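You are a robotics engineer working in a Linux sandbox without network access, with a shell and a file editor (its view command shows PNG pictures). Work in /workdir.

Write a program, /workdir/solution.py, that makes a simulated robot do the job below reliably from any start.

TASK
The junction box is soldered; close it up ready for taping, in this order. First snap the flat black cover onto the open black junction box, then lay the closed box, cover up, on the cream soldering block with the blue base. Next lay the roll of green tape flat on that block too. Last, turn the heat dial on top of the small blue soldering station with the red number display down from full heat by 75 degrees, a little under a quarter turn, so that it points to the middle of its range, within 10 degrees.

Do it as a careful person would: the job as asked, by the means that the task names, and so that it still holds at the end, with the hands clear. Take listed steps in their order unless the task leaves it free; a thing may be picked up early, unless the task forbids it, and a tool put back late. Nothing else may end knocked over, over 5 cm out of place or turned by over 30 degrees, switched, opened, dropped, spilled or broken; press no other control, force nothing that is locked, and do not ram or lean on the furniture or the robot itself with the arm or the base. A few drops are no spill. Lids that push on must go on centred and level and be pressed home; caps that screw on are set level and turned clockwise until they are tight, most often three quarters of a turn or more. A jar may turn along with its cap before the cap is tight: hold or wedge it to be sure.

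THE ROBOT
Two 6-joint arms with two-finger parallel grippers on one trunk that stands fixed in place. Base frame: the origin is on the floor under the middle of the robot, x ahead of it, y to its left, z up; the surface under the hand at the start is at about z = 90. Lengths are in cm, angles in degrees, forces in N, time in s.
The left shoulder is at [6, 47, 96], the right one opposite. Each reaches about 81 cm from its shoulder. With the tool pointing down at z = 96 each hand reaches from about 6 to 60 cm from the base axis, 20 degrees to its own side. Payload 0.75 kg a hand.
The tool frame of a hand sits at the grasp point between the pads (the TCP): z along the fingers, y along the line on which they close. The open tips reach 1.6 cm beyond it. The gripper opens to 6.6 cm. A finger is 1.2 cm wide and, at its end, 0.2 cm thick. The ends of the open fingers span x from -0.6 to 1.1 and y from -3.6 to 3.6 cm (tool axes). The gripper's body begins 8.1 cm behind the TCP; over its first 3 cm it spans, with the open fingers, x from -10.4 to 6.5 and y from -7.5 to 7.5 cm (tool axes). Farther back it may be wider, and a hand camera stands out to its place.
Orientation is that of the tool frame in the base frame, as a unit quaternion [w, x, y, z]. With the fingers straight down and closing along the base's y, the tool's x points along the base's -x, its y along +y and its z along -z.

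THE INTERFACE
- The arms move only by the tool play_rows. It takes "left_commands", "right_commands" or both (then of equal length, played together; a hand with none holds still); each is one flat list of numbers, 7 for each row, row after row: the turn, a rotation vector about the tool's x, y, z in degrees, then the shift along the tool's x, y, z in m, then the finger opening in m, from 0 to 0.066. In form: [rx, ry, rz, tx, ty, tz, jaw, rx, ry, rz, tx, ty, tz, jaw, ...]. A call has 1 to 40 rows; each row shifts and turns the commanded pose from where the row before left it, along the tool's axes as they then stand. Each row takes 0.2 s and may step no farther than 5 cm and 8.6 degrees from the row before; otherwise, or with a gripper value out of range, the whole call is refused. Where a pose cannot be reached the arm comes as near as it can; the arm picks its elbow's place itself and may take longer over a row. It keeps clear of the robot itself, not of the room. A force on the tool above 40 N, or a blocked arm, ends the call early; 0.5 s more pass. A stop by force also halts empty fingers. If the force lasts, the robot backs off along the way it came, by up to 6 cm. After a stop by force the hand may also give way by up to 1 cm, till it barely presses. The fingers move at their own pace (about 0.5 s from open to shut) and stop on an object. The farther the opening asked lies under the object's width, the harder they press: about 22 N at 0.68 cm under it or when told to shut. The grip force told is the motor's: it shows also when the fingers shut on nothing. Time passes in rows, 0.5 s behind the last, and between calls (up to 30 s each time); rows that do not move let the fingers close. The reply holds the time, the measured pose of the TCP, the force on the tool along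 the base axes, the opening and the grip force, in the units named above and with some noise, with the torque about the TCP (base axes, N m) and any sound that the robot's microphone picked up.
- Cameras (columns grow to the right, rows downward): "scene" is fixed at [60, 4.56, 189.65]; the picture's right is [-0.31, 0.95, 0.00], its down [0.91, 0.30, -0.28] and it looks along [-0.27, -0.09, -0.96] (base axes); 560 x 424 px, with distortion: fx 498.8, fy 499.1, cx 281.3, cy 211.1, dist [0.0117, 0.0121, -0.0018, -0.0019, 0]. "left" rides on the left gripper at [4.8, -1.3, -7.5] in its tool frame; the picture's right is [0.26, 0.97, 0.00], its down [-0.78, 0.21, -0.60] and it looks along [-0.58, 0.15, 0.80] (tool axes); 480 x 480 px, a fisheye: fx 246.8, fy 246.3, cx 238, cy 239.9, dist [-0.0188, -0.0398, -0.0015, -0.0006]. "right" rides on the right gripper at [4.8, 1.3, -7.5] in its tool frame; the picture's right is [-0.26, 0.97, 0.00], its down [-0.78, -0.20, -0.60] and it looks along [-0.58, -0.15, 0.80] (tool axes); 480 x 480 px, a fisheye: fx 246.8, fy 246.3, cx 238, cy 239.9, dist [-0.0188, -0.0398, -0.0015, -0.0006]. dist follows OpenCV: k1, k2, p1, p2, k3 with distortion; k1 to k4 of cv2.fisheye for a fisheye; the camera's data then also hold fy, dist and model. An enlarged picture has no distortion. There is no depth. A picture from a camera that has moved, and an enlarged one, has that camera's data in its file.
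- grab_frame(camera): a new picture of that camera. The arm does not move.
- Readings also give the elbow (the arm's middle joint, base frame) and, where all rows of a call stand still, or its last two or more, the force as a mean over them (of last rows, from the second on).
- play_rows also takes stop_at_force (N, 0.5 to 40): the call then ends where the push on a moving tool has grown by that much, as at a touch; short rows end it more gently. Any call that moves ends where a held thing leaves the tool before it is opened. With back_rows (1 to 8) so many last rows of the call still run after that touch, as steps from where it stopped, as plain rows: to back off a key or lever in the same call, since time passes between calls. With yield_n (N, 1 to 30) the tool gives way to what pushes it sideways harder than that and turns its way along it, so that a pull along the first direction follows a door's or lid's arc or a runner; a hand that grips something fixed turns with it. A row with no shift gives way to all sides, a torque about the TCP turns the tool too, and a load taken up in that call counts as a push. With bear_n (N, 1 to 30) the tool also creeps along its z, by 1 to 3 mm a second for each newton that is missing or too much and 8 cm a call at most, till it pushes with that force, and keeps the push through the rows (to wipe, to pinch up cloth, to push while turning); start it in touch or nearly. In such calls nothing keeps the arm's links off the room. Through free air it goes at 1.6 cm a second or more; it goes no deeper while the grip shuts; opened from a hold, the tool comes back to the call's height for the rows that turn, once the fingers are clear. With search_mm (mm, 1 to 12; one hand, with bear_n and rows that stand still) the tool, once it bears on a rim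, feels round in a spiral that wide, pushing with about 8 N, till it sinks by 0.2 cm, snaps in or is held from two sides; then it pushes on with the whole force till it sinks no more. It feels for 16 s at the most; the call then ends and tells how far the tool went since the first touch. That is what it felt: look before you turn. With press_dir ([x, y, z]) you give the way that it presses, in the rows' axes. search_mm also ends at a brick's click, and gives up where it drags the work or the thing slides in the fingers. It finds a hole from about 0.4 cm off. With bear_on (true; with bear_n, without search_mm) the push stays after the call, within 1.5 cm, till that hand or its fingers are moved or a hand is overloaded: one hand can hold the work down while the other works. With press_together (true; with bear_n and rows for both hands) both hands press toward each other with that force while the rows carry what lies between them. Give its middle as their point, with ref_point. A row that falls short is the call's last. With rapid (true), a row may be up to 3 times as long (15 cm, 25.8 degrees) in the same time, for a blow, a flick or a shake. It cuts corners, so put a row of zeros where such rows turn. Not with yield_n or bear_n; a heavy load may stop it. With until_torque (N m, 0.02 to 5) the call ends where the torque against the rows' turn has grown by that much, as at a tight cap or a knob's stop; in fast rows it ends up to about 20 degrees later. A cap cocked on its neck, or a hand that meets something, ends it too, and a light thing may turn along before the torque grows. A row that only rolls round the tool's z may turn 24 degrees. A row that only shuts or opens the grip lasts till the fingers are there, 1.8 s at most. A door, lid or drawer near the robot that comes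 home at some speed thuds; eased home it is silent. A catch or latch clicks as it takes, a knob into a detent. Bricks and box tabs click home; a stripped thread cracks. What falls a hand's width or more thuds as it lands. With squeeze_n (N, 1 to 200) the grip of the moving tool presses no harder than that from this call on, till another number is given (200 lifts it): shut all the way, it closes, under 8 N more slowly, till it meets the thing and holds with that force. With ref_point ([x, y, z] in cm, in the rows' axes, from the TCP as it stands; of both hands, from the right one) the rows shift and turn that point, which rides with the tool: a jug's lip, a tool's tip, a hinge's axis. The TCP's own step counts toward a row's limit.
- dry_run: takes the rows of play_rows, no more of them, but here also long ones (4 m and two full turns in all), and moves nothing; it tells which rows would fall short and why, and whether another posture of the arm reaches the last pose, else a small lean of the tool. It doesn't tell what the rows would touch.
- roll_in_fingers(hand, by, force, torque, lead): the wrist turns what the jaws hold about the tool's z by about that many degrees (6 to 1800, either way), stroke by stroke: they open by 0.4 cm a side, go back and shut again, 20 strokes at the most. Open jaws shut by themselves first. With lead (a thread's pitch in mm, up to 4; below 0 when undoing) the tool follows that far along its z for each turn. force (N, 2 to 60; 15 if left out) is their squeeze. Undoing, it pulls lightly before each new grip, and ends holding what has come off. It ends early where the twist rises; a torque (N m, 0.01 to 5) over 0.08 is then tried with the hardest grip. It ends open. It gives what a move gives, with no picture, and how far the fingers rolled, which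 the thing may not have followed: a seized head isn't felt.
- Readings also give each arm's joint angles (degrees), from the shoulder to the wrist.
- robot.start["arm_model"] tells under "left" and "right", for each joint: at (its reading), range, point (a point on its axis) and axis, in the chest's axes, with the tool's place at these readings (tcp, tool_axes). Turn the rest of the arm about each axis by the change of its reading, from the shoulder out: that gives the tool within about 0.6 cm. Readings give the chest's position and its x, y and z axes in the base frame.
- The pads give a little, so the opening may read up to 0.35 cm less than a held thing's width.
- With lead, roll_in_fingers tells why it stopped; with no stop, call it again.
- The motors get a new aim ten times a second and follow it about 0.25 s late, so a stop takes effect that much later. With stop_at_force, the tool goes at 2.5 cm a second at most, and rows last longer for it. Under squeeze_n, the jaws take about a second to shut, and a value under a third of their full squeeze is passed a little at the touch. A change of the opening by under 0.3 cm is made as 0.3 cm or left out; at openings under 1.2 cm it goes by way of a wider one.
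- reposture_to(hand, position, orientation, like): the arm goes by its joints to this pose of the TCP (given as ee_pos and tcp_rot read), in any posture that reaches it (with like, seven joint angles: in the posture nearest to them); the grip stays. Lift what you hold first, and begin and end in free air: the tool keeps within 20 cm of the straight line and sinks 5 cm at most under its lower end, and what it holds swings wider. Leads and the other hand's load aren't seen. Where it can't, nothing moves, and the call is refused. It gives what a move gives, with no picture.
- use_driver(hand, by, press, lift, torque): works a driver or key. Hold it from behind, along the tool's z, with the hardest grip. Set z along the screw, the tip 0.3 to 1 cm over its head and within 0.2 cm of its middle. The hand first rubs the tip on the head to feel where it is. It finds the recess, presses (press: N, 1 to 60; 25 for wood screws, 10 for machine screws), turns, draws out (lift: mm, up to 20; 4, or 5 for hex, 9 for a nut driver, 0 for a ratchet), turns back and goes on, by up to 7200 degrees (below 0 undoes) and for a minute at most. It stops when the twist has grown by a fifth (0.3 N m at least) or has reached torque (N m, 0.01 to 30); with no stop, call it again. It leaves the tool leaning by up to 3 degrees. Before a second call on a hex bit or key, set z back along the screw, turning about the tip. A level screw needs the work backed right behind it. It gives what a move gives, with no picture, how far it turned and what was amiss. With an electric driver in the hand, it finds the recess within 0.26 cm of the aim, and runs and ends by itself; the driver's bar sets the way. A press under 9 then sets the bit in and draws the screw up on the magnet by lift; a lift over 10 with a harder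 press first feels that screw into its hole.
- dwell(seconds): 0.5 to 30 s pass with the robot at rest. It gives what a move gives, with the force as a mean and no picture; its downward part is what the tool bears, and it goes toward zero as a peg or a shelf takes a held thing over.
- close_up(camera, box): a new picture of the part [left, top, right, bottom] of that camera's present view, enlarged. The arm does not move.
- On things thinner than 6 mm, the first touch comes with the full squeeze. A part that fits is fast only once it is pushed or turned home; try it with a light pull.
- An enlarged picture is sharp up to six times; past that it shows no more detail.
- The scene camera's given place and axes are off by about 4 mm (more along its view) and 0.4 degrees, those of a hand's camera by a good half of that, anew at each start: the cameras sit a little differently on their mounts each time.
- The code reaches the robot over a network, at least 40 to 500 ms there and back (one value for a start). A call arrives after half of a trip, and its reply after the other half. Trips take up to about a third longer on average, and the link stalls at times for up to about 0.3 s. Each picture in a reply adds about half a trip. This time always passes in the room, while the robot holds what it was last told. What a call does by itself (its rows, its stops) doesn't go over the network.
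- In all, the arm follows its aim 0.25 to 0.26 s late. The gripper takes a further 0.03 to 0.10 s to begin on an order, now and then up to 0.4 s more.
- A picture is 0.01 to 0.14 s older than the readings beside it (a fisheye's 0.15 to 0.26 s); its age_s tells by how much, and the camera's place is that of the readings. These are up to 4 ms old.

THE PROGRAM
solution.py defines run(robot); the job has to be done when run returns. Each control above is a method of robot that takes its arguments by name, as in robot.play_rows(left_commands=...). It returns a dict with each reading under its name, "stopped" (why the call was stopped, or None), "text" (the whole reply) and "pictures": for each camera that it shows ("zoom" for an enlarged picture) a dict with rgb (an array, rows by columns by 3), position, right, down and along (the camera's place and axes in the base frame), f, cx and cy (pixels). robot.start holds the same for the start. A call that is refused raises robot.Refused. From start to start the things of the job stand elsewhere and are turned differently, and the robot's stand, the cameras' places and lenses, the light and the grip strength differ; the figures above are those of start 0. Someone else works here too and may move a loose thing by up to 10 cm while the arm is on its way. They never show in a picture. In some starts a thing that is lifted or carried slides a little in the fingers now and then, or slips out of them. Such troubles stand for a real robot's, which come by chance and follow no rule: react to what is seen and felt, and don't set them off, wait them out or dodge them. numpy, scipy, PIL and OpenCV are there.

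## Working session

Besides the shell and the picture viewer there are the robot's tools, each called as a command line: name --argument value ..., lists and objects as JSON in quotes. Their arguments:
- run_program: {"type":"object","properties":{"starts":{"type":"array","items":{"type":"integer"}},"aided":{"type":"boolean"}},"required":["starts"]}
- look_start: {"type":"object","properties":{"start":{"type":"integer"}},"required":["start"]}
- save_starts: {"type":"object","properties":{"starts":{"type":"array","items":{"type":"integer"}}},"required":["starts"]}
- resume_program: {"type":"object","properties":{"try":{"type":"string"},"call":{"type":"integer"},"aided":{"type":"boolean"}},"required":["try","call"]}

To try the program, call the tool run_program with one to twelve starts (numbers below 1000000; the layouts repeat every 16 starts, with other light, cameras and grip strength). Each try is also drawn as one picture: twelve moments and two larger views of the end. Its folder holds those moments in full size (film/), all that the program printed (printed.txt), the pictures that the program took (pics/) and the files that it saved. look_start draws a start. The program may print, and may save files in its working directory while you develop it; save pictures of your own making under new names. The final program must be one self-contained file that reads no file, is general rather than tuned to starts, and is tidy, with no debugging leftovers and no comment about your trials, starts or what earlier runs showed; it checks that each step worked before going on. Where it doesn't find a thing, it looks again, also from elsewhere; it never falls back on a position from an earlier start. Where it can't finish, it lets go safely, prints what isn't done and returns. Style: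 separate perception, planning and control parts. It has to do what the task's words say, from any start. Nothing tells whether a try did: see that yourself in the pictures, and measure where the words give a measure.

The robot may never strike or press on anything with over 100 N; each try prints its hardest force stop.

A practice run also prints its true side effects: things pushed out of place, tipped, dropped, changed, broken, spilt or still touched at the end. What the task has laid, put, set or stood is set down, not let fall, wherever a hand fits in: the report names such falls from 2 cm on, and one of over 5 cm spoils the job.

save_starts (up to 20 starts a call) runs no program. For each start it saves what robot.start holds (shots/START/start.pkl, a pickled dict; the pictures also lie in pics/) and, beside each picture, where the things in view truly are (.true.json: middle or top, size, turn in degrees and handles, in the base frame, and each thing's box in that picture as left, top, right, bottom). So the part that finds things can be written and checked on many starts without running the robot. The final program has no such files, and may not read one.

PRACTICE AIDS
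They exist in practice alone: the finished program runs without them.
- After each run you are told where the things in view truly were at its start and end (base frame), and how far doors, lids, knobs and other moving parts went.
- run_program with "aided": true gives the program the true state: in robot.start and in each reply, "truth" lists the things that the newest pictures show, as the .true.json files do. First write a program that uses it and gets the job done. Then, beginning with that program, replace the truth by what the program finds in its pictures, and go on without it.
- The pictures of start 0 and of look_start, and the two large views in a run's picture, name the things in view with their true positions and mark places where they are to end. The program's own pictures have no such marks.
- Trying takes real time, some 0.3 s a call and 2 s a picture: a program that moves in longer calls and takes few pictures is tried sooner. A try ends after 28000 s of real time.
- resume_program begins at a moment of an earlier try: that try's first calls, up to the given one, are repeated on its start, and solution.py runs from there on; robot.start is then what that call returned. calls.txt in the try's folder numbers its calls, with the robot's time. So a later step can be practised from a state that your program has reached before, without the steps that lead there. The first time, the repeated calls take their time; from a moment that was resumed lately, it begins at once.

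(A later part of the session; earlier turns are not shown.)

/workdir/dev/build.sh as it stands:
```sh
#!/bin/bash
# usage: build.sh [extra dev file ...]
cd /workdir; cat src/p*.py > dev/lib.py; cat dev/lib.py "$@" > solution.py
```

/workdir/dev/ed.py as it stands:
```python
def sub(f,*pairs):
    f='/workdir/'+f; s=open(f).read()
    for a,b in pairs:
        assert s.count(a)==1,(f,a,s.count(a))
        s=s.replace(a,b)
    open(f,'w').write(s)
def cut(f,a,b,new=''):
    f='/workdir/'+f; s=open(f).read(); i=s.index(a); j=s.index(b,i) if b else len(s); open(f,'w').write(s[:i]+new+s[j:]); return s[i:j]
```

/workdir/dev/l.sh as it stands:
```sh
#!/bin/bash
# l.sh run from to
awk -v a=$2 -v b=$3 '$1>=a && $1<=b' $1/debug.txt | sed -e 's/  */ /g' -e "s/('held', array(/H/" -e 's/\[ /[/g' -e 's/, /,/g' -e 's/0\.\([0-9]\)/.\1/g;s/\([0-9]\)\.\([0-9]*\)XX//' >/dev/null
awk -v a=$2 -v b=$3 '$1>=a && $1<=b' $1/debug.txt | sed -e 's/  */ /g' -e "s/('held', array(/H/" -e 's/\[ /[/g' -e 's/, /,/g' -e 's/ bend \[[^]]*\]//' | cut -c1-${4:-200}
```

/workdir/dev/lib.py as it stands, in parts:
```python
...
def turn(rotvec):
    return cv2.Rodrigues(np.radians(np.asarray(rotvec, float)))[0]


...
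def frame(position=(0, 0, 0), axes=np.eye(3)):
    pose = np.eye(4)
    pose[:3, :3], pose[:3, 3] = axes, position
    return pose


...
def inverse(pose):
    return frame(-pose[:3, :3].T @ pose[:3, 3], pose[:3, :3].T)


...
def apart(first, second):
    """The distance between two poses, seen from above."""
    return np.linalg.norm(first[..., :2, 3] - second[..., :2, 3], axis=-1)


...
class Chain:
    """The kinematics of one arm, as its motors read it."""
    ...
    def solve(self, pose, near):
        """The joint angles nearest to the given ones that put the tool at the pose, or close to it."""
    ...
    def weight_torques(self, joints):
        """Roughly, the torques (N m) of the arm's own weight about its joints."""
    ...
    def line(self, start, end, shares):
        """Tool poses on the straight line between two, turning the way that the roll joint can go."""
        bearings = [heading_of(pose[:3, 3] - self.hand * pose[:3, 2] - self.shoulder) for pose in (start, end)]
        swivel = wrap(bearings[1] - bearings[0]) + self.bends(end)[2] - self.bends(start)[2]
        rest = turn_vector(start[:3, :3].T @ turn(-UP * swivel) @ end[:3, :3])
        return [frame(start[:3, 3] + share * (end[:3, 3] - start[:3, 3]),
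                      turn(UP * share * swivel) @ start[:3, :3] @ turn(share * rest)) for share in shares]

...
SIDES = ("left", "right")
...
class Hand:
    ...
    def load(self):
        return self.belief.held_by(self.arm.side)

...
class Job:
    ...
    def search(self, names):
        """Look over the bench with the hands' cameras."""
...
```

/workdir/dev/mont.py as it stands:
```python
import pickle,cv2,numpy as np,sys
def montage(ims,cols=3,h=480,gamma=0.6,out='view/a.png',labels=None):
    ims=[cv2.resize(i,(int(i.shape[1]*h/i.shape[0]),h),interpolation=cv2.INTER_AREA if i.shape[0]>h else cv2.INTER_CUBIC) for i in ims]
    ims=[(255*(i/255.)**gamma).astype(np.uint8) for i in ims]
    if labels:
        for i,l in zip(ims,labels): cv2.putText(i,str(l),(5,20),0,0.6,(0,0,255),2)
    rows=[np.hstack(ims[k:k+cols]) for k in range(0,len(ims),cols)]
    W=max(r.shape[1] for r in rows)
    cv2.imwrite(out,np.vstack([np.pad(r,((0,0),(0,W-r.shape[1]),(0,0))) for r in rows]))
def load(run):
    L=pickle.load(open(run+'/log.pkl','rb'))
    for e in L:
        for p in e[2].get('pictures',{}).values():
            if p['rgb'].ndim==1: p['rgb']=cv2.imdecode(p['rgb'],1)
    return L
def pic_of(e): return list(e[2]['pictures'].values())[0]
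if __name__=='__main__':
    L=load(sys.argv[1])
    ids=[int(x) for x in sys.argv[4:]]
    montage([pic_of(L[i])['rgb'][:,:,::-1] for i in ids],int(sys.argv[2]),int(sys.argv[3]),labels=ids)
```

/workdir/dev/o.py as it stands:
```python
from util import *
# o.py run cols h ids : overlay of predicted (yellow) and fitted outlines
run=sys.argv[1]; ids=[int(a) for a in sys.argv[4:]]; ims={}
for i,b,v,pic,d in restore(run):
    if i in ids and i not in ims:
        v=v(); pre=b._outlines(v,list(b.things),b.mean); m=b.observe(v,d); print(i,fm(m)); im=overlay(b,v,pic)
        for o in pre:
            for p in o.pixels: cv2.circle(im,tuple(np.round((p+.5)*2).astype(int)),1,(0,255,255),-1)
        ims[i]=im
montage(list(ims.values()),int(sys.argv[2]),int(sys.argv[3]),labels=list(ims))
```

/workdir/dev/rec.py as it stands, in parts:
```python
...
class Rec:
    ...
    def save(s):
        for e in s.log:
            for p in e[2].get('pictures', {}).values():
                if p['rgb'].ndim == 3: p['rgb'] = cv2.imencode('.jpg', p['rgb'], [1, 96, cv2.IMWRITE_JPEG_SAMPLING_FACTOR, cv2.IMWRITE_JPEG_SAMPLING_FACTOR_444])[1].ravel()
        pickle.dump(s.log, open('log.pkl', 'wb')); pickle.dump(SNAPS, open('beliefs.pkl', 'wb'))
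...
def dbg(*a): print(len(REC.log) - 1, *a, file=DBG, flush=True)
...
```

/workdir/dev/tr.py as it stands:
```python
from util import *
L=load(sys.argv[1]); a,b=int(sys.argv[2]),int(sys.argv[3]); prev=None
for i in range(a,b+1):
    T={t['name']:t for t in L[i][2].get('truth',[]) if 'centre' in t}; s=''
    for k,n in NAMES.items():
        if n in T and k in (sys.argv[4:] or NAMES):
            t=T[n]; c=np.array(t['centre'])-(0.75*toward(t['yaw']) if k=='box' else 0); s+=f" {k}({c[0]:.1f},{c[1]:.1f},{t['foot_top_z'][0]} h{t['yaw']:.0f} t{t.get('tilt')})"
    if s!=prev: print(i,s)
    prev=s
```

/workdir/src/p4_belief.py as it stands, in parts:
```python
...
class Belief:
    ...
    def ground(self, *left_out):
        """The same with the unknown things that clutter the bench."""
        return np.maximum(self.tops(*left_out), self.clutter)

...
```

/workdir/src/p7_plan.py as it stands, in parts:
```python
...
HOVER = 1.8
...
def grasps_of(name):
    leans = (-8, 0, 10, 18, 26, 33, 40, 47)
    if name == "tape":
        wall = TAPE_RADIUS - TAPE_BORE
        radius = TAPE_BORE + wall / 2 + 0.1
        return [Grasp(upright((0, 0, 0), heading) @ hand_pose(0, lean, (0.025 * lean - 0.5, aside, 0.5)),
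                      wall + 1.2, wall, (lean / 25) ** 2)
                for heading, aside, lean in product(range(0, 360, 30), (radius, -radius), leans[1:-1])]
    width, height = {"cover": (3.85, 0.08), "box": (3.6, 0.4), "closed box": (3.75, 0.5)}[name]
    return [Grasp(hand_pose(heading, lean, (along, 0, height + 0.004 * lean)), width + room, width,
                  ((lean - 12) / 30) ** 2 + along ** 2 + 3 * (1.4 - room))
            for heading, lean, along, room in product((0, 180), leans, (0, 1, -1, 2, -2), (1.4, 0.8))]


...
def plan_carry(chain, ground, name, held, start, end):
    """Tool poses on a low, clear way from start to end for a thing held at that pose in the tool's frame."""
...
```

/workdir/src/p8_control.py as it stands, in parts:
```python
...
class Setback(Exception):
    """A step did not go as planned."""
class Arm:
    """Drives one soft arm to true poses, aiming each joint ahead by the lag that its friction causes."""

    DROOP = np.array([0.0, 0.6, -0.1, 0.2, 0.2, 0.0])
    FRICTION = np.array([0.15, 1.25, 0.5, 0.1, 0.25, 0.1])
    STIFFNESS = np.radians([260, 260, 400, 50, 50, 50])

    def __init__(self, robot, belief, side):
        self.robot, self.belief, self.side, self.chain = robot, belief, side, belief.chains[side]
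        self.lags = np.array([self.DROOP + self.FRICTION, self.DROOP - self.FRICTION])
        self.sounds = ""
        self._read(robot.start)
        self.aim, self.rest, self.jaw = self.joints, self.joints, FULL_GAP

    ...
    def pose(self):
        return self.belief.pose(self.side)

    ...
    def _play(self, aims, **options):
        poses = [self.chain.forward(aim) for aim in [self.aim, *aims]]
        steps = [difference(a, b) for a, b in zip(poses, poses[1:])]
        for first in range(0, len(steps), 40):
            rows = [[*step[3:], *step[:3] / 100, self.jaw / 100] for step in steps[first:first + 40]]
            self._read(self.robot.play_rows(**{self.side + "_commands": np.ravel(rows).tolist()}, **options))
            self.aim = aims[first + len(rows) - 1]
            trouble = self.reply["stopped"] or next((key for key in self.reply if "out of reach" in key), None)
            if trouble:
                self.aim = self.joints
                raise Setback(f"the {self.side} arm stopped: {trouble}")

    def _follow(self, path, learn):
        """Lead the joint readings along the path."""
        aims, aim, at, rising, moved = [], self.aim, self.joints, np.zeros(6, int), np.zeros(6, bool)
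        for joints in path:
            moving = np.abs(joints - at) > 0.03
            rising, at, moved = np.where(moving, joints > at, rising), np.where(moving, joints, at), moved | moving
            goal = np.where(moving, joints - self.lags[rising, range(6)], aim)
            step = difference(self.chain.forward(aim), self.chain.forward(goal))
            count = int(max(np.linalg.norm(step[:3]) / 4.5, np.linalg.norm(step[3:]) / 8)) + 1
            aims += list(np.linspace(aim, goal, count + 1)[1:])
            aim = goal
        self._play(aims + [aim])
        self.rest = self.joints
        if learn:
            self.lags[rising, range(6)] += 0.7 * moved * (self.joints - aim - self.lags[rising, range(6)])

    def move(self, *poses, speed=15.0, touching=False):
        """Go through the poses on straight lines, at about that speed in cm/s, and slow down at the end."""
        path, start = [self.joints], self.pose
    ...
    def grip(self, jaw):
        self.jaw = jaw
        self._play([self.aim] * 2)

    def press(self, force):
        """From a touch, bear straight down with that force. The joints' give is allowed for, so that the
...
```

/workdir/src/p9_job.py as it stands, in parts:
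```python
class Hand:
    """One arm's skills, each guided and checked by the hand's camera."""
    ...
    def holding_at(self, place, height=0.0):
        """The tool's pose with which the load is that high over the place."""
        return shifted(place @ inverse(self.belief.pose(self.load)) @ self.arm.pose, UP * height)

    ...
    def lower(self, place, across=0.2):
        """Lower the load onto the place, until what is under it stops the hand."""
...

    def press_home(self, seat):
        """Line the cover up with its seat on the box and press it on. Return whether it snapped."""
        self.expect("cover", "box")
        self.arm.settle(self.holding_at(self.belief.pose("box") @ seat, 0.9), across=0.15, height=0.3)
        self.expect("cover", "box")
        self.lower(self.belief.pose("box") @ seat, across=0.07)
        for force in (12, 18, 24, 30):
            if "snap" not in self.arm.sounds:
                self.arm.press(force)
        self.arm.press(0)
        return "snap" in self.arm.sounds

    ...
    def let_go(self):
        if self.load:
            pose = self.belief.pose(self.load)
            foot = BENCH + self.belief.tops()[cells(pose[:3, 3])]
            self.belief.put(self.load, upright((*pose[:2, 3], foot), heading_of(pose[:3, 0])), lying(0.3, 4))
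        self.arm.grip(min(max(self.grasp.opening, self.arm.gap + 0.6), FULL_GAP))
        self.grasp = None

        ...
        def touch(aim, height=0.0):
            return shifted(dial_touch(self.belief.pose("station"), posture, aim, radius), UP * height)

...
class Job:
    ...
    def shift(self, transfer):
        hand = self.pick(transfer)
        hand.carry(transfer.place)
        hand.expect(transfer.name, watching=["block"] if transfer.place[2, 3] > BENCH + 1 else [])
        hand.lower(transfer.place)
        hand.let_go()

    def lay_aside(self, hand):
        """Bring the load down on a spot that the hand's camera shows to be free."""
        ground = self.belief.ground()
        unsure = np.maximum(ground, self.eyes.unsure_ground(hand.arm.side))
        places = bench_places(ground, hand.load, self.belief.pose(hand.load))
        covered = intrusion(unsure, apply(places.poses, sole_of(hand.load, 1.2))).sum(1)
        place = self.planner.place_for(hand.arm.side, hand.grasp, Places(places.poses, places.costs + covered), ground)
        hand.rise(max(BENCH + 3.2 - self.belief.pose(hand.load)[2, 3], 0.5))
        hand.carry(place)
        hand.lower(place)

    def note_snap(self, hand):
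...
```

View /workdir/view/a.png

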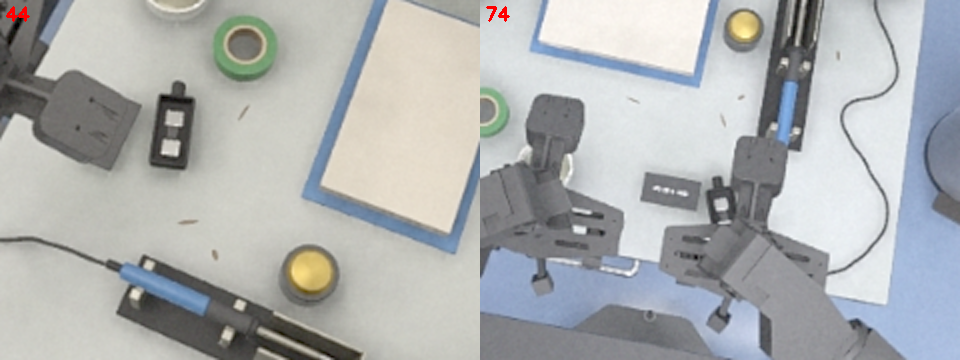

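```bash
cd /workdir && python3 dev/tr.py runs/022_start18 86 101 tape; dev/l.sh runs/022_start18 86 92 190;  python3 dev/o.py runs/022_start18 2 520 92 103
```

```text
86  tape(41.3,11.4,90.0 h-82 t0)
87  tape(41.2,11.5,90.0 h-82 t0)
88  tape(41.0,11.4,90.1 h-82 t0)
89  tape(40.9,11.6,92.0 h-83 t0)
91  tape(58.2,16.6,92.0 h-67 t2)
93  tape(57.8,16.4,92.0 h-67 t1)
94  tape(57.8,16.4,92.3 h-67 t1)
95  tape(57.9,16.6,92.6 h-67 t0)
96  tape(58.0,16.5,91.9 h-67 t0)
99  tape(58.1,16.5,92.0 h-67 t0)
86 mv l [38.75 10.55 92.28] err [-0.07 0.06 -0.28] F [2.8,-2.0,12.9] 2.56
87 mv l [38.75 10.55 92.28] err [-0.18 0.1 0.21] F [0.7,-2.6,-8.5] 2.56
88 grip 0.0 1.43
89 mv l [38.6 10.61 94.45] err [-0.18 0.24 0.1 ] F [0.7,-0.7,-10.0] 1.43
90 see left ['tape'] leftF:8/0/0 block:28/0/0 station:4/11/4 tape:57/0/0 chi 6 [-0.01 -0. -0.01 -0.07 0.05 0.06] H[-0.13,-0.3 ,0.11,-0.1 ,-0.37,0.22]))
90 way [38.42 10.84 96.35] [43.38 14.01 96.35] [50.57 15.63 96.35] [56.41 14.9 96.35] [56.41 14.9 96.35]
91 mv l [56.41 14.9 96.35] err [-0.12 -0.04 -1.33] F [-21.1,13.0,-3.9] 1.43
92 see left ['tape'] leftF:7/0/0 block:52/0/0 tape:57/0/0 closed box:18/0/0 chi 15 [-0.03 0.38 0.4 0.11 0.22 -0.07] H[-0.15,-0.29,0.14,-0.16,-0.33,0.45]))
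92 leftF:9/0 block:53/0 tape:56/2 closed box:19/0
103 block:251/0 tape:68/0 closed box:86/0
```

View /workdir/view/a.png

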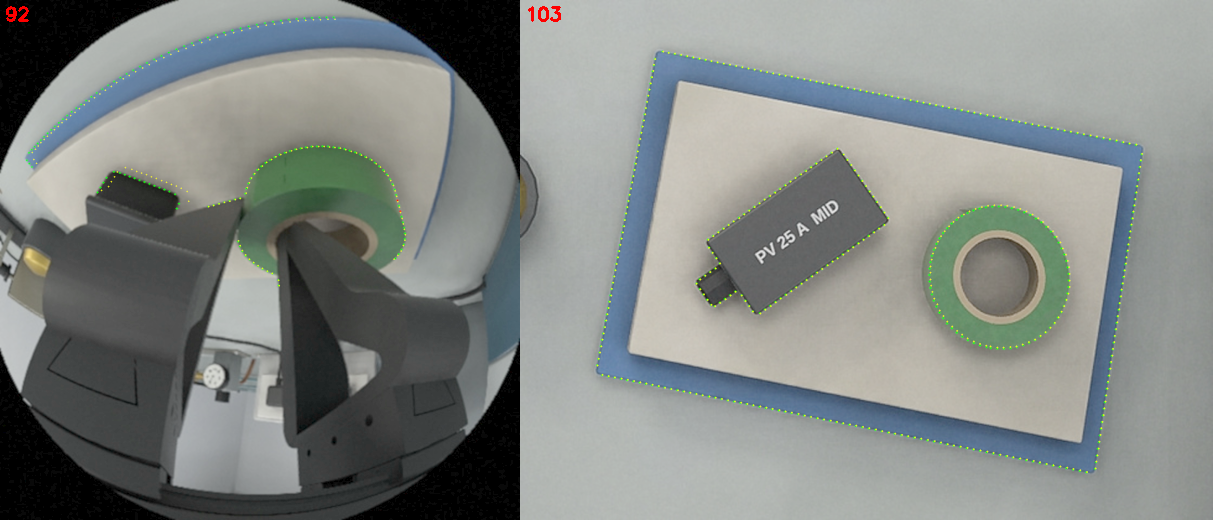

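```bash
cd /workdir && cat > dev/lag.py <<'EOF'
from util import *
def lags(run,side):
    L=pickle.load(open(run+'/log.pkl','rb')); ch=Chain(L[0][2],side)
    def rd(r):
        w,x,y,z=r[side+'_tcp_rot']; p=frame(r[side+'_ee_pos'],Rotation.from_quat([x,y,z,w]).as_matrix()); return p,ch.solve(p,np.array(r[side+'_joint angles'])[Chain.MOVING])
    P,q=rd(L[0][2]); aim=q
    for i,(n,kw,r) in enumerate(L):
        if side+'_commands' in kw:
            A=[aim]
            for row in np.reshape(kw[side+'_commands'],(-1,7)):
                P=P@frame(row[3:6]*100,turn(row[:3])); A.append(ch.solve(P,A[-1]))
            p,q2=rd(r); aim=A[-1]
            yield i,q,q2,np.array(A),r,ch
            q=q2
            if r['stopped']: P,aim=p,q2
if __name__=='__main__':
    for i,q,q2,A,r,ch in lags(sys.argv[1],sys.argv[2]):
        if int(sys.argv[3])<=i<=int(sys.argv[4]): print(i,'dq',(q2-q)[1:4],'lag',(q2-A[-1])[1:4],'aim1',(A[:,1]-q[1]).round(1)[-12:],'tq %.1f'%ch.weight_torques(q2)[1])
EOF
python3 dev/lag.py runs/022_start18 left 54 100; grep -h -A1 " way " runs/02[0-2]_*/debug.txt | grep " mv" | sed -e 's/.*err \[//' -e 's/\].*//' | awk '{printf "%s ", $3}'
```

```text
54 dq [ 74.32 -50.93 -40.32] lag [-0.28  0.08  0.21] aim1 [27.2 33.7 40.8 48.5 57.1 67.7 69.5 71.9 73.3 74.2 74.6 74.6] tq 9.0
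56 dq [ 3.13  4.96 -2.56] lag [-0.45 -0.48  0.35] aim1 [0.3 1.2 1.8 2.3 2.9 3.3 3.5 3.6 3.6] tq 9.2
58 dq [ 0.42  0.34 -0.14] lag [-0.36 -0.53  0.33] aim1 [0.4 0.8 0.8] tq 9.2
59 dq [ 0.71  1.96 -0.39] lag [-0.25 -0.89  0.33] aim1 [0.4 0.6 0.8 0.9 0.9 1.  1. ] tq 9.3
61 dq [ 0.09 -0.05 -0.03] lag [-0.16 -0.94  0.3 ] aim1 [0.3 0.3 0.3] tq 9.3
62 dq [-0.12 -3.02  0.14] lag [ 2.4  -0.2  -0.12] aim1 [ 0.2 -2.1 -2.3 -2.5 -2.5 -2.5 -2.5] tq 9.3
64 dq [-11.46  16.72  62.25] lag [-0.32  0.15  0.87] aim1 [-14.5 -16.4 -17.8 -18.7 -19.1 -16.4 -15.9 -14.8 -13.2 -11.1 -11.1 -11.1] tq 8.8
66 dq [1.1  1.06 0.83] lag [-0.18 -0.34  0.35] aim1 [0.3 0.8 1.1 1.2 1.3 1.3] tq 8.9
67 dq [ 0.06 -0.34 -0.  ] lag [2.42 0.16 0.73] aim1 [ 0.2 -2.4 -2.4] tq 8.9
68 dq [0.19 0.6  0.85] lag [-0.29 -0.71  0.86] aim1 [-2.4  0.4  0.4  0.5  0.5  0.5] tq 8.9
69 dq [-0.    0.1  -0.36] lag [-0.29 -0.61  0.5 ] aim1 [0.3 0.3 0.3] tq 8.9
70 dq [-1.63 -3.42 -2.01] lag [2.11 0.15 0.58] aim1 [ 0.3 -2.9 -3.3 -3.6 -3.7 -3.7 -3.7] tq 8.8
71 dq [-64.77  30.8  -20.66] lag [-0.18  0.1   0.65] aim1 [-23.6 -29.1 -34.2 -39.1 -43.7 -48.1 -52.4 -56.6 -60.7 -64.6 -64.6 -64.6] tq 1.4
78 dq [42.02 -5.63  3.99] lag [-0.84 -0.22  0.07] aim1 [14.1 18.1 22.4 26.8 31.5 36.4 41.7 41.8 42.3 42.6 42.9 42.9] tq 6.6
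80 dq [1.79 7.65 1.98] lag [-0.82 -0.02  0.6 ] aim1 [0.8 0.6 1.  1.5 2.  2.3 2.5 2.6 2.6] tq 6.6
82 dq [ 1.13  0.44 -0.24] lag [-0.82 -0.08  0.36] aim1 [0.8 1.3 1.7 1.9 2.  2. ] tq 6.7
83 dq [1.09 0.82 0.14] lag [-1.3  -1.03 -0.03] aim1 [0.8 1.2 1.6 2.  2.2 2.3 2.4 2.4] tq 6.8
85 dq [ 0.2  -0.22  0.84] lag [-2.15  0.01  0.21] aim1 [1.3 1.6 2.  2.2 2.4 2.4] tq 6.8
86 dq [ 1.15  0.47 -0.14] lag [-1.71 -0.39  0.53] aim1 [2.1 2.3 2.6 2.8 2.9 2.9] tq 6.9
87 dq [-0.56 -0.18  0.18] lag [1.76 0.2  0.3 ] aim1 [ 1.7 -2.3 -2.3] tq 6.8
88 dq [-0.05 -0.25 -0.03] lag [ 1.71 -0.05  0.27] aim1 [-1.8 -1.8 -1.8] tq 6.8
89 dq [-1.87 -1.2  -0.1 ] lag [1.39 0.64 0.84] aim1 [-1.7 -2.4 -2.8 -3.1 -3.2 -3.3 -3.3] tq 6.7
91 dq [ 22.48 -37.63  -1.58] lag [-0.59  0.67  0.71] aim1 [ 3.   4.6  6.3  8.   9.9 11.8 14.4 17.1 20.  23.1 23.1 23.1] tq 8.9
93 dq [-0.91  1.94 -0.17] lag [ 2.29 -0.84  0.66] aim1 [ 0.6 -3.2 -3.2] tq 8.9
94 dq [-0.65  0.84  0.17] lag [ 2.17 -0.24  0.34] aim1 [-2.3 -2.8 -2.8] tq 8.8
95 dq [-0.24 -0.08 -0.07] lag [1.99 0.91 0.69] aim1 [-2.2 -2.2 -2.2] tq 8.8
96 dq [0.39 0.8  0.43] lag [-1.82 -0.34  0.67] aim1 [-2.  -0.   2.   2.1  2.2  2.2  2.2] tq 8.8
97 dq [ 0.06 -0.12 -0.13] lag [-1.87 -0.84  0.87] aim1 [1.8 1.9 1.9] tq 8.8
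98 dq [ 0.31  0.47 -0.17] lag [-1.56 -0.36  0.71] aim1 [1.9 1.9 1.9] tq 8.8
99 dq [ 0.01 -0.3   0.11] lag [ 0.01 -0.3   0.11] aim1 [0. 0. 0.] tq 8.8
100 dq [-0.74 -5.84 -0.68] lag [ 2.2  -0.88  0.29] aim1 [-0.  -2.4 -2.7 -2.8 -2.9 -2.9 -2.9] tq 8.8
0.21 -0.7 -0.04 -0.18 -0.25 -0.38 0.15 0.1 -0.39 0. 0.31 -0.2 -0.07 0.02 -0.78 -0.14 -0.1 -0. -0.43 -0.15 -0.45 -0.15 -0.03 -0.4 -0.06 -0.11 -0.4 0.13 -0.1 -0.26 0.09 -0.17 -0.28 0.12 -0.08 -0.35 0.1 0.02 0.05 0.04 -0.33 -0.04 -0.19 -0.34 -0.41 -0.09 -0.23 -0.07 -0.04 -0.06 -1.33 0.01 -0.41 -0.5 -0.08 -0.17 -0.31 -0.04 -0.14 -0.18 -0.2 -0.16 -0.17 -0.5 0.07 -0.09 -0.52 -0.06 -0.24 -0.4 0.15 -0.45 -0.13 -0.52 0.25 -0.42 
```

```bash
cd /workdir && dev/l.sh runs/022_start18 80 86 150;python3 dev/tr.py runs/022_start18 78 86 tape; for r in runs/02[0-2]_*; do awk '/PLAN tape/{p=1} p&&/ mv /{split($0,a,"F \\["); split(a[2],b,"[],]"); s=s" "b[3]} p&&/grip 0.0/{print s; s=""; p=0}' $r/debug.txt | awk -v r=$(basename $r) '{m=0; for(i=1;i<=NF;i++) if($i>m)m=$i; printf "%s:%d,%.0f ", substr(r,10), NF, m}'; done; python3 dev/o.py runs/022_start18 2 520 81 84
```

```text
80 mv l [38.86 10.59 95.28] err [-0. 0.12 0.3 ] F [1.3,-0.8,5.7] 2.56
81 see left ['tape'] leftF:31/0/0 block:36/0/0 station:11/12/4 tape:68/1/0 chi 4 [0.05 -0.07 0.06 0.04 -0.09 0.12] 
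82 mv l [38.83 10.6 94.28] err [0.07 0.01 0.15] F [1.0,-0.7,6.7] 2.56
83 mv l [38.83 10.6 92.38] err [0.38 -0.37 1.04] F [2.6,-1.2,14.3] 2.56
84 see left [] leftF:23/0/0 block:32/0/0 station:0/19/6 tape:70/1/0 chi 70 [0.33 -0.26 -0.1 -0.45 -0.47 0.13] 
85 mv l [38.75 10.55 92.28] err [0.23 -0.35 1.08] F [-9.0,9.5,9.6] 2.56
86 mv l [38.75 10.55 92.28] err [-0.07 0.06 -0.28] F [2.8,-2.0,12.9] 2.56
78  tape(41.0,11.8,90.0 h-81 t0)
83  tape(41.2,11.6,90.0 h-82 t0)
85  tape(41.3,11.4,90.0 h-82 t0)
10:4,8 11:4,7 5:4,6 6:6,7 7:4,7 8:4,6 0:6,6 1:5,6 12:6,7 13:4,7 14:4,7 15:6,6 3:5,8 9:4,8 16:4,7 17:4,6 18:7,14 19:5,8 20:4,7 21:4,6 23:4,7 24:4,7 25:8,8 26:5,7 27:4,7 81 leftF:35/0 block:36/0 station:11/12 tape:68/3
84 leftF:26/0 block:33/0 station:3/19 tape:68/3
```

View /workdir/view/a.png

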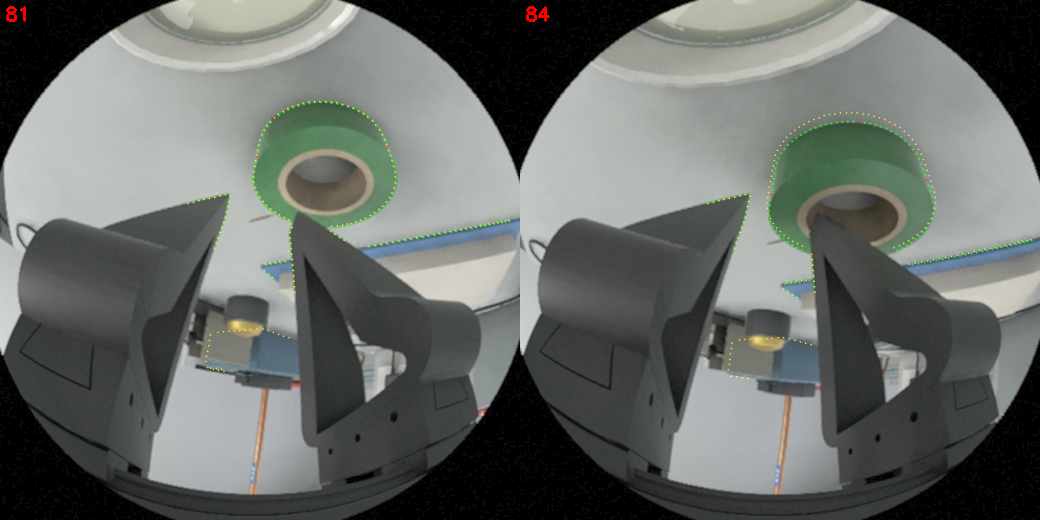

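```bash
cd /workdir && cat > /tmp/q.py <<'EOF'
import sys; sys.path.insert(0,'/workdir/dev')
from lag import *
import glob,re
D=[]
for k,run in enumerate(sorted(glob.glob('runs/02[0-2]_*'))):
    txt=open(run+'/debug.txt').read().split('\n'); free=set()
    for a,b in zip(txt,txt[1:]):
        if ' mv ' in a and re.search(r' see (left|right) \[\'',b): free.add(int(a.split()[0]))
    for s,side in enumerate(SIDES):
        for i,q,q2,A,r,ch in lags(run,side):
            if i in free and len(A)>3:
                d=np.diff(A,axis=0); last=np.array([next((np.sign(x) for x in d[::-1,j] if abs(x)>0.02),0) for j in range(6)])
                D.append([np.full(6,2*k+s),last,q2-A[-1],ch.weight_torques(q2)])
D=np.array(D); np.save('/tmp/lag.npy',D)
for j in range(6):
    for sg in (-1,1):
        m=D[:,1,j]==sg; x,y=D[m,3,j],D[m,2,j]; c=np.polyfit(x,y,1) if x.std()>1e-3 else [0,y.mean()]
        print(j,sg,m.sum(),np.percentile(y,(1,5,50,95,99)),'fit',np.round(c,2),'sd %.2f -> %.2f'%(y.std(),(y-np.polyval(c,x)).std()),'tq',np.percentile(x,(5,95)))
EOF
python3 /tmp/q.py
```

```text
0 -1 235 [-2.06 -1.63  0.    0.25  0.36] fit [ 0.   -0.25] sd 0.62 -> 0.62 tq [0. 0.]
0 1 151 [-0.78 -0.63 -0.18  0.07  0.12] fit [ 0.   -0.19] sd 0.19 -> 0.19 tq [0. 0.]
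1 -1 147 [-0.32 -0.1   1.37  2.18  2.45] fit [ 0.23 -0.13] sd 0.83 -> 0.42 tq [1.18 8.98]
1 1 341 [-1.07 -0.84 -0.49 -0.04  0.13] fit [ 0.1  -1.22] sd 0.25 -> 0.23 tq [5.74 9.24]
2 -1 174 [-0.63 -0.33  0.38  1.05  1.54] fit [ 0.29 -0.8 ] sd 0.41 -> 0.40 tq [3.72 4.35]
2 1 314 [-1.17 -0.85 -0.38  0.3   0.74] fit [-0.22  0.5 ] sd 0.38 -> 0.38 tq [3.47 4.28]
3 -1 263 [-0.37 -0.24  0.4   1.07  1.36] fit [0.62 0.43] sd 0.41 -> 0.39 tq [-0.32  0.31]
3 1 215 [-0.61 -0.49 -0.08  1.03  1.5 ] fit [0.13 0.08] sd 0.50 -> 0.50 tq [-0.38  0.22]
4 -1 270 [-0.37 -0.19  0.38  0.81  1.11] fit [-0.18  0.42] sd 0.30 -> 0.30 tq [0.06 0.47]
4 1 218 [-0.91 -0.64 -0.05  0.49  0.64] fit [ 0.83 -0.27] sd 0.36 -> 0.34 tq [0.09 0.48]
5 -1 260 [-1.56 -1.28  0.08  0.54  0.81] fit [-12.24  -0.07] sd 0.56 -> 0.56 tq [-0.    0.01]
5 1 227 [-0.95 -0.72 -0.24  0.27  0.5 ] fit [ 2.54 -0.25] sd 0.31 -> 0.31 tq [-0.01  0.01]
```

```bash
cd /workdir && cat > /tmp/e5.py <<'EOF'
import sys; sys.path.insert(0,'/workdir/dev')
from ed import *
sub('src/p8_control.py',
('''    DROOP = np.array([0.0, 0.6, -0.1, 0.2, 0.2, 0.0])
    FRICTION = np.array([0.15, 1.25, 0.5, 0.1, 0.25, 0.1])
''','''    # Each joint's reading less its aim, after the angle has fallen and after it has risen. The lags are
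    # learnt on the way, within a leeway: more than that comes from a touch.
    LAGS = np.array([[0.15, 1.85, 0.4, 0.3, 0.45, 0.1], [-0.15, -0.5, -0.5, 0.1, -0.05, -0.1]])
    LEEWAY = np.array([[1.0, 1.0, 1.2, 1.2, 1.0, 1.0], [1.0, 0.55, 1.2, 1.2, 1.0, 1.0]])
'''),
('''        self.lags = np.array([self.DROOP + self.FRICTION, self.DROOP - self.FRICTION])
        self.sounds = ""
''','''        self.lags, self.sounds = self.LAGS.copy(), ""
'''),
("                self.aim = self.joints\n","                self.aim = self.rest = self.joints\n"),
('''self.lags[rising, range(6)])

''','''self.lags[rising, range(6)])
            self.lags = np.clip(self.lags, self.LAGS - self.LEEWAY, self.LAGS + self.LEEWAY)

'''))
sub('src/p7_plan.py',
('''                      wall + 1.2, wall, (lean / 25) ** 2)
                for heading, aside, lean in product(range(0, 360, 30), (radius, -radius), leans[1:-1])]''',
'''                      wall + room, wall, (lean / 25) ** 2 + 2 * (2.2 - room))
                for heading, aside, lean, room in product(range(0, 360, 30), (radius, -radius), leans[1:-1], (2.2, 1.4))]'''))
sub('src/p9_job.py',
('''    def press_home(self, seat):''','''    def set_down(self, place):
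        self.lower(place)
        self.arm.press(0)
        self.let_go()

    def press_home(self, seat):'''),
('''        hand.lower(transfer.place)
        hand.let_go()
''','''        hand.set_down(transfer.place)
'''),
("        hand.lower(place)\n","        hand.set_down(place)\n"))
EOF
python3 /tmp/e5.py; cat > dev/inj.py <<'EOF'

# test only: drop each thing once on its way, at an awkward spot
RNG = np.random.default_rng(); DROPPED = set(); _carry = Hand.carry
def carry(self, place):
    name = self.load
    if name in DROPPED: return _carry(self, place)
    DROPPED.add(name)
    held = inverse(self.arm.pose) @ self.belief.pose(name); ch = self.arm.chain
    way = plan_carry(ch, self.belief.ground(), name, held, self.arm.pose, self.holding_at(place, HOVER))
    P = [p for a, b in zip(way, way[1:4]) for p in ch.line(a, b, np.linspace(0, 1, 30))]
    if name == 'cover':
        d = np.array([apart(p @ held, place) for p in P]); want = RNG.uniform(0, 2.2) ** 2
    else:
        d = np.array([(np.abs((inverse(self.belief.pose('block')) @ p @ held)[:2, 3]) - (10.3, 6.25)).max() for p in P]); want = RNG.uniform(-1, 3)
    k = np.argmin(np.abs(d - want)); dbg('NOTE drop', name, round(d[k], 1))
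    self.arm.move(*way[:k // 30 + 1], P[k], speed=9)
    self.arm.grip(self.arm.gap + 1.0); self.arm.grip(0.0)
    raise Setback('injected slip')
Hand.carry = carry; Job.ROUNDS = 11
EOF
dev/build.sh dev/rec.py dev/inj.py
```

```text
(no output)
```

run_program --starts '[22,28,29,30,31,32]' --aided true

```text
start 22: the program ran to its end; ended at 355 s after 242 calls; force stops 0; side effects: none; picture: runs/023_start22/film.png
truly, at the start (base frame, cm): middle junction box middle [36.1, 0.8, 90.8], turned 93.0 degrees; soldering block top [54.0, 14.0, 92.0], turned -92.0 degrees; insulating tape middle [41.0, 18.8, 90.9], turned 106.0 degrees; soldering heat dial middle [68.0, -15.0, 98.5], turned to 75.0 degrees (shut -75.0, open 75.0); flux dish middle [32.0, 20.0, 91.4], turned -90.0 degrees; middle junction box lid middle [32.0, 4.0, 90.3], turned -90.0 degrees; soldering iron middle [48.8, -8.3, 95.0], turned -90.0 degrees; soldering iron cord middle [40.1, -17.2, 90.8]; soldering iron stand middle [50.8, -8.5, 93.6], turned -90.0 degrees; soldering block middle [54.0, 14.0, 91.0], turned -92.0 degrees; soldering tip cleaner middle [54.5, -1.5, 92.1], turned -90.0 degrees; test button middle [60.5, 37.5, 105.6], slid to -0.0 (shut 0.0, open 0.5); grey bench drawer middle [40.2, 15.0, 73.9], slid to 0.0 (shut 0.0, open 36.0)
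truly, at the end (base frame, cm): middle junction box middle [53.3, 10.4, 92.8], turned 133.0 degrees; soldering block top [54.0, 14.0, 92.0], turned -92.0 degrees; insulating tape middle [53.1, 17.8, 92.9], turned 49.0 degrees; soldering heat dial middle [68.0, -15.0, 98.5], turned to 0.8 degrees (shut -75.0, open 75.0); flux dish middle [32.0, 20.0, 91.4], turned -90.0 degrees; soldering iron cord middle [40.1, -17.2, 90.8]
truly, parts that move: soldering heat dial turns from -75 (shut) to 75 (open) degrees: 75 at the start, 0.8 to 75 on the way, 0.8 at the end; test button slides from 0 (shut) to 5 (open) mm: -0 at the start, -0 to -0 on the way, -0 at the end; grey bench drawer slides from 0 (shut) to 360 (open) mm: 0 at the start, 0 to 0 on the way, 0 at the end; cell tester power switch turns from 8 (shut) to -8 (open) degrees: 8 at the start, 8 to 8 on the way, 8 at the end; cell tester drawer slides from 0 (shut) to 165 (open) mm: 0 at the start, 0 to 0 on the way, 0 at the end; stop button slides from 0 (shut) to 5 (open) mm: -0 at the start, -0 to -0 on the way, -0 at the end; cell tester probe bars slides from 0 (shut) to 16 (open) mm: -0 at the start, -0 to -0 on the way, -0 at the end; air valve lever turns from 0 (shut) to 90 (open) degrees: 90 at the start, 90 to 90 on the way, 90 at the end
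Setback: injected slip
Setback: injected slip
Setback: injected slip
Setback: injected slip

start 28: the program ran to its end; ended at 375 s after 202 calls; force stops 0; side effects: none; picture: runs/023_start28/film.png
truly, at the start (base frame, cm): middle junction box middle [37.5, 6.9, 90.8], turned 106.0 degrees; soldering block top [58.1, 17.2, 92.0], turned -88.0 degrees; insulating tape middle [40.6, 16.8, 90.9], turned 17.0 degrees; soldering heat dial middle [68.0, -15.0, 98.5], turned to 75.0 degrees (shut -75.0, open 75.0); flux dish middle [32.0, 20.0, 91.4], turned -90.0 degrees; middle junction box lid middle [32.0, 4.0, 90.3], turned -90.0 degrees; soldering iron middle [48.7, -8.3, 95.0], turned -90.0 degrees; soldering iron cord middle [40.1, -17.2, 90.8]; soldering iron stand middle [50.7, -8.5, 93.6], turned -90.0 degrees; soldering block middle [58.1, 17.2, 91.0], turned -88.0 degrees; soldering tip cleaner middle [54.5, -1.5, 92.1], turned -90.0 degrees; test button middle [60.5, 37.5, 105.6], slid to -0.0 (shut 0.0, open 0.5); grey bench drawer middle [40.2, 15.0, 73.9], slid to 0.0 (shut 0.0, open 36.0); cell tester power switch middle [60.5, 43.5, 105.7], turned to 8.0 degrees (shut 8.0, open -8.0)
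truly, at the end (base frame, cm): middle junction box middle [57.4, 14.6, 92.8], turned 152.0 degrees; soldering block top [58.1, 17.2, 92.0], turned -88.0 degrees; insulating tape middle [56.8, 22.1, 92.9], turned 38.0 degrees; soldering heat dial middle [68.0, -15.0, 98.5], turned to 0.8 degrees (shut -75.0, open 75.0); flux dish middle [32.0, 20.0, 91.4], turned -90.0 degrees; soldering iron cord middle [40.1, -17.2, 90.8]; cell tester power switch middle [60.5, 43.5, 105.7], turned to 8.0 degrees (shut 8.0, open -8.0); test button middle [60.5, 37.5, 105.6], slid to -0.0 (shut 0.0, open 0.5)
truly, parts that move: soldering heat dial turns from -75 (shut) to 75 (open) degrees: 75 at the start, 0.6 to 75 on the way, 0.8 at the end; test button slides from 0 (shut) to 5 (open) mm: -0 at the start, -0 to -0 on the way, -0 at the end; grey bench drawer slides from 0 (shut) to 360 (open) mm: 0 at the start, 0 to 0 on the way, 0 at the end; cell tester power switch turns from 8 (shut) to -8 (open) degrees: 8 at the start, 8 to 8 on the way, 8 at the end; stop button slides from 0 (shut) to 5 (open) mm: -0 at the start, -0 to -0 on the way, -0 at the end; cell tester drawer slides from 0 (shut) to 165 (open) mm: 0 at the start, 0 to 0 on the way, 0 at the end; air valve lever turns from 0 (shut) to 90 (open) degrees: 90 at the start, 90 to 90 on the way, 90 at the end
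Setback: injected slip
Setback: injected slip
Setback: injected slip

start 29: the program ran to its end; ended at 333 s after 205 calls; force stops 0; side effects: none; picture: runs/023_start29/film.png
truly, at the start (base frame, cm): middle junction box middle [40.3, 2.6, 90.8], turned 75.0 degrees; soldering block top [56.9, 19.1, 92.0], turned -74.0 degrees; insulating tape middle [40.8, 21.8, 90.9], turned 77.0 degrees; soldering heat dial middle [68.0, -15.0, 98.5], turned to 75.0 degrees (shut -75.0, open 75.0); flux dish middle [32.0, 20.0, 91.4], turned -90.0 degrees; middle junction box lid middle [32.0, 4.0, 90.3], turned -90.0 degrees; soldering iron cord middle [40.1, -17.2, 90.8]; soldering iron middle [48.7, -8.3, 95.0], turned -90.0 degrees; soldering iron stand middle [50.7, -8.5, 93.6], turned -90.0 degrees; soldering tip cleaner middle [54.5, -1.5, 92.1], turned -90.0 degrees; soldering block middle [56.9, 19.1, 91.0], turned -74.0 degrees; grey bench drawer middle [40.2, 15.0, 73.9], slid to 0.0 (shut 0.0, open 36.0)
truly, at the end (base frame, cm): middle junction box middle [57.4, 15.4, 92.8], turned 152.0 degrees; soldering block top [56.9, 19.1, 92.0], turned -74.0 degrees; insulating tape middle [54.9, 22.7, 92.9], turned 55.0 degrees; soldering heat dial middle [68.0, -15.0, 98.5], turned to -1.1 degrees (shut -75.0, open 75.0); flux dish middle [32.0, 20.0, 91.4], turned -90.0 degrees; soldering iron cord middle [40.1, -17.2, 90.8]
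truly, parts that move: soldering heat dial turns from -75 (shut) to 75 (open) degrees: 75 at the start, -1.1 to 75 on the way, -1.1 at the end; grey bench drawer slides from 0 (shut) to 360 (open) mm: 0 at the start, 0 to 0 on the way, 0 at the end; test button slides from 0 (shut) to 5 (open) mm: -0 at the start, -0 to -0 on the way, -0 at the end; cell tester power switch turns from 8 (shut) to -8 (open) degrees: 8 at the start, 8 to 8 on the way, 8 at the end; cell tester drawer slides from 0 (shut) to 165 (open) mm: 0 at the start, 0 to 0 on the way, 0 at the end; stop button slides from 0 (shut) to 5 (open) mm: -0 at the start, -0 to -0 on the way, -0 at the end; cell tester probe bars slides from 0 (shut) to 16 (open) mm: -0 at the start, -0 to -0 on the way, -0 at the end; air valve lever turns from 0 (shut) to 90 (open) degrees: 90 at the start, 90 to 90 on the way, 90 at the end
Setback: injected slip
Setback: injected slip
Setback: injected slip

start 30: the program ran to its end; ended at 332 s after 222 calls; force stops 0; side effects: none; picture: runs/023_start30/film.png
truly, at the start (base frame, cm): middle junction box middle [38.7, 5.5, 90.8], turned 169.0 degrees; soldering block top [54.0, 14.0, 92.0], turned -92.0 degrees; insulating tape middle [41.3, 18.9, 90.9], turned 88.0 degrees; soldering heat dial middle [68.0, -15.0, 98.5], turned to 75.0 degrees (shut -75.0, open 75.0); flux dish middle [32.0, 20.0, 91.4], turned -90.0 degrees; soldering iron cord middle [40.1, -17.2, 90.8]; soldering iron middle [48.7, -8.3, 95.0], turned -90.0 degrees; middle junction box lid middle [32.0, 4.0, 90.3], turned -90.0 degrees; soldering iron stand middle [50.7, -8.5, 93.6], turned -90.0 degrees; soldering block middle [54.0, 14.0, 91.0], turned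 -92.0 degrees; soldering tip cleaner middle [54.5, -1.5, 92.1], turned -90.0 degrees; test button middle [60.5, 37.5, 105.6], slid to -0.0 (shut 0.0, open 0.5); grey bench drawer middle [40.2, 15.0, 73.9], slid to 0.0 (shut 0.0, open 36.0); cell tester power switch middle [60.5, 43.5, 105.7], turned to 8.0 degrees (shut 8.0, open -8.0); cell tester drawer middle [60.2, 47.5, 93.1], slid to 0.0 (shut 0.0, open 16.5)
truly, at the end (base frame, cm): middle junction box middle [38.7, 5.6, 90.8], turned 169.0 degrees; soldering block top [54.0, 14.0, 92.0], turned -92.0 degrees; insulating tape middle [41.3, 18.9, 90.9], turned 88.0 degrees; soldering heat dial middle [68.0, -15.0, 98.5], turned to 75.0 degrees (shut -75.0, open 75.0); flux dish middle [32.0, 20.0, 91.4], turned -90.0 degrees; soldering iron cord middle [40.1, -17.2, 90.8]; test button middle [60.5, 37.5, 105.6], slid to -0.0 (shut 0.0, open 0.5); cell tester power switch middle [60.5, 43.5, 105.7], turned to 8.0 degrees (shut 8.0, open -8.0)
truly, parts that move: soldering heat dial turns from -75 (shut) to 75 (open) degrees: 75 at the start, 75 to 75 on the way, 75 at the end; test button slides from 0 (shut) to 5 (open) mm: -0 at the start, -0 to -0 on the way, -0 at the end; grey bench drawer slides from 0 (shut) to 360 (open) mm: 0 at the start, 0 to 0 on the way, 0 at the end; cell tester power switch turns from 8 (shut) to -8 (open) degrees: 8 at the start, 8 to 8 on the way, 8 at the end; cell tester drawer slides from 0 (shut) to 165 (open) mm: 0 at the start, 0 to 0 on the way, 0 at the end
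Setback: injected slip
Setback: the fingers did not get round the cover
Setback: the fingers did not get round the cover
Setback: the fingers did not get round the cover
Setback: the fingers did not get round the cover
Setback: the fingers did not get round the cover
Setback: the cover is not where it was
Setback: the cover is not where it was
Setback: the cover is not where it was
Setback: the cover is not where it was
Not done: snap the cover onto the box.
Not done: lay the closed box on the block.
Not done: lay the tape on the block.
Not done: turn the dial to the middle.

start 31: the program ran to its end; ended at 367 s after 199 calls; force stops 0; side effects: none; picture: runs/023_start31/film.png
truly, at the start (base frame, cm): middle junction box middle [41.1, 3.4, 90.8], turned -106.0 degrees; soldering block top [59.3, 18.0, 92.0], turned 75.0 degrees; insulating tape middle [41.0, 16.0, 90.9], turned -90.0 degrees; soldering heat dial middle [68.0, -15.0, 98.5], turned to 75.0 degrees (shut -75.0, open 75.0); flux dish middle [32.0, 20.0, 91.4], turned -90.0 degrees; middle junction box lid middle [32.0, 4.0, 90.3], turned -90.0 degrees; soldering iron middle [48.7, -8.3, 95.0], turned -90.0 degrees; soldering iron cord middle [40.1, -17.2, 90.8]; soldering iron stand middle [50.7, -8.5, 93.6], turned -90.0 degrees; soldering tip cleaner middle [54.5, -1.5, 92.1], turned -90.0 degrees; soldering block middle [59.3, 18.0, 91.0], turned 75.0 degrees; test button middle [60.5, 37.5, 105.6], slid to -0.0 (shut 0.0, open 0.5); grey bench drawer middle [40.2, 15.0, 73.9], slid to 0.0 (shut 0.0, open 36.0); cell tester power switch middle [60.5, 43.5, 105.7], turned to 8.0 degrees (shut 8.0, open -8.0)
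truly, at the end (base frame, cm): middle junction box middle [58.6, 16.4, 92.8], turned -15.0 degrees; soldering block top [59.3, 18.0, 92.0], turned 75.0 degrees; insulating tape middle [58.5, 23.1, 92.9], turned -136.0 degrees; soldering heat dial middle [68.0, -15.0, 98.5], turned to 0.2 degrees (shut -75.0, open 75.0); flux dish middle [32.0, 20.0, 91.4], turned -90.0 degrees; soldering iron cord middle [40.1, -17.2, 90.8]; cell tester power switch middle [60.5, 43.5, 105.7], turned to 8.0 degrees (shut 8.0, open -8.0); test button middle [60.5, 37.5, 105.6], slid to -0.0 (shut 0.0, open 0.5)
truly, parts that move: soldering heat dial turns from -75 (shut) to 75 (open) degrees: 75 at the start, 0.1 to 75 on the way, 0.2 at the end; test button slides from 0 (shut) to 5 (open) mm: -0 at the start, -0 to -0 on the way, -0 at the end; grey bench drawer slides from 0 (shut) to 360 (open) mm: 0 at the start, 0 to 0 on the way, 0 at the end; cell tester power switch turns from 8 (shut) to -8 (open) degrees: 8 at the start, 8 to 8 on the way, 8 at the end; stop button slides from 0 (shut) to 5 (open) mm: -0 at the start, -0 to -0 on the way, -0 at the end; cell tester drawer slides from 0 (shut) to 165 (open) mm: 0 at the start, 0 to 0 on the way, 0 at the end; cell tester probe bars slides from 0 (shut) to 16 (open) mm: -0 at the start, -0 to -0 on the way, -0 at the end; air valve lever turns from 0 (shut) to 90 (open) degrees: 90 at the start, 90 to 90 on the way, 90 at the end
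Setback: injected slip
Setback: injected slip
Setback: injected slip

start 32: the program ran to its end; ended at 365 s after 239 calls; force stops 0; side effects: none; picture: runs/023_start32/film.png
truly, at the start (base frame, cm): middle junction box middle [39.9, 0.6, 90.8], turned -167.0 degrees; soldering block top [57.5, 14.7, 92.0], turned -91.0 degrees; insulating tape middle [43.8, 25.3, 90.9], turned 168.0 degrees; soldering heat dial middle [68.0, -15.0, 98.5], turned to 75.0 degrees (shut -75.0, open 75.0); flux dish middle [32.0, 20.0, 91.4], turned -90.0 degrees; middle junction box lid middle [32.0, 4.0, 90.3], turned -90.0 degrees; soldering iron middle [48.8, -8.3, 95.0], turned -90.0 degrees; soldering iron cord middle [40.1, -17.2, 90.8]; soldering iron stand middle [50.8, -8.5, 93.6], turned -90.0 degrees; soldering block middle [57.5, 14.7, 91.0], turned -91.0 degrees; soldering tip cleaner middle [54.5, -1.5, 92.1], turned -90.0 degrees; test button middle [60.5, 37.5, 105.6], slid to -0.0 (shut 0.0, open 0.5); cell tester power switch middle [60.5, 43.5, 105.7], turned to 8.0 degrees (shut 8.0, open -8.0); grey bench drawer middle [40.2, 15.0, 73.9], slid to 0.0 (shut 0.0, open 36.0)
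truly, at the end (base frame, cm): middle junction box middle [39.9, 0.6, 90.8], turned -167.0 degrees; soldering block top [57.5, 14.7, 92.0], turned -91.0 degrees; insulating tape middle [43.8, 25.3, 90.9], turned 168.0 degrees; soldering heat dial middle [68.0, -15.0, 98.5], turned to 75.0 degrees (shut -75.0, open 75.0); flux dish middle [32.0, 20.0, 91.4], turned -90.0 degrees; soldering iron cord middle [40.1, -17.2, 90.8]; cell tester power switch middle [60.5, 43.5, 105.7], turned to 8.0 degrees (shut 8.0, open -8.0); test button middle [60.5, 37.5, 105.6], slid to -0.0 (shut 0.0, open 0.5)
truly, parts that move: soldering heat dial turns from -75 (shut) to 75 (open) degrees: 75 at the start, 75 to 75 on the way, 75 at the end; test button slides from 0 (shut) to 5 (open) mm: -0 at the start, -0 to -0 on the way, -0 at the end; cell tester power switch turns from 8 (shut) to -8 (open) degrees: 8 at the start, 8 to 8 on the way, 8 at the end; grey bench drawer slides from 0 (shut) to 360 (open) mm: 0 at the start, 0 to 0 on the way, 0 at the end
Setback: injected slip
Setback: the fingers did not get round the cover
Setback: the fingers did not get round the cover
Setback: the fingers did not get round the cover
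Setback: the fingers did not get round the cover
Setback: the fingers did not get round the cover
Setback: the fingers did not get round the cover
Setback: the fingers did not get round the cover
Setback: the fingers did not get round the cover
Setback: the fingers did not get round the cover
Not done: snap the cover onto the box.
Not done: lay the closed box on the block.
Not done: lay the tape on the block.
Not done: turn the dial to the middle.
```

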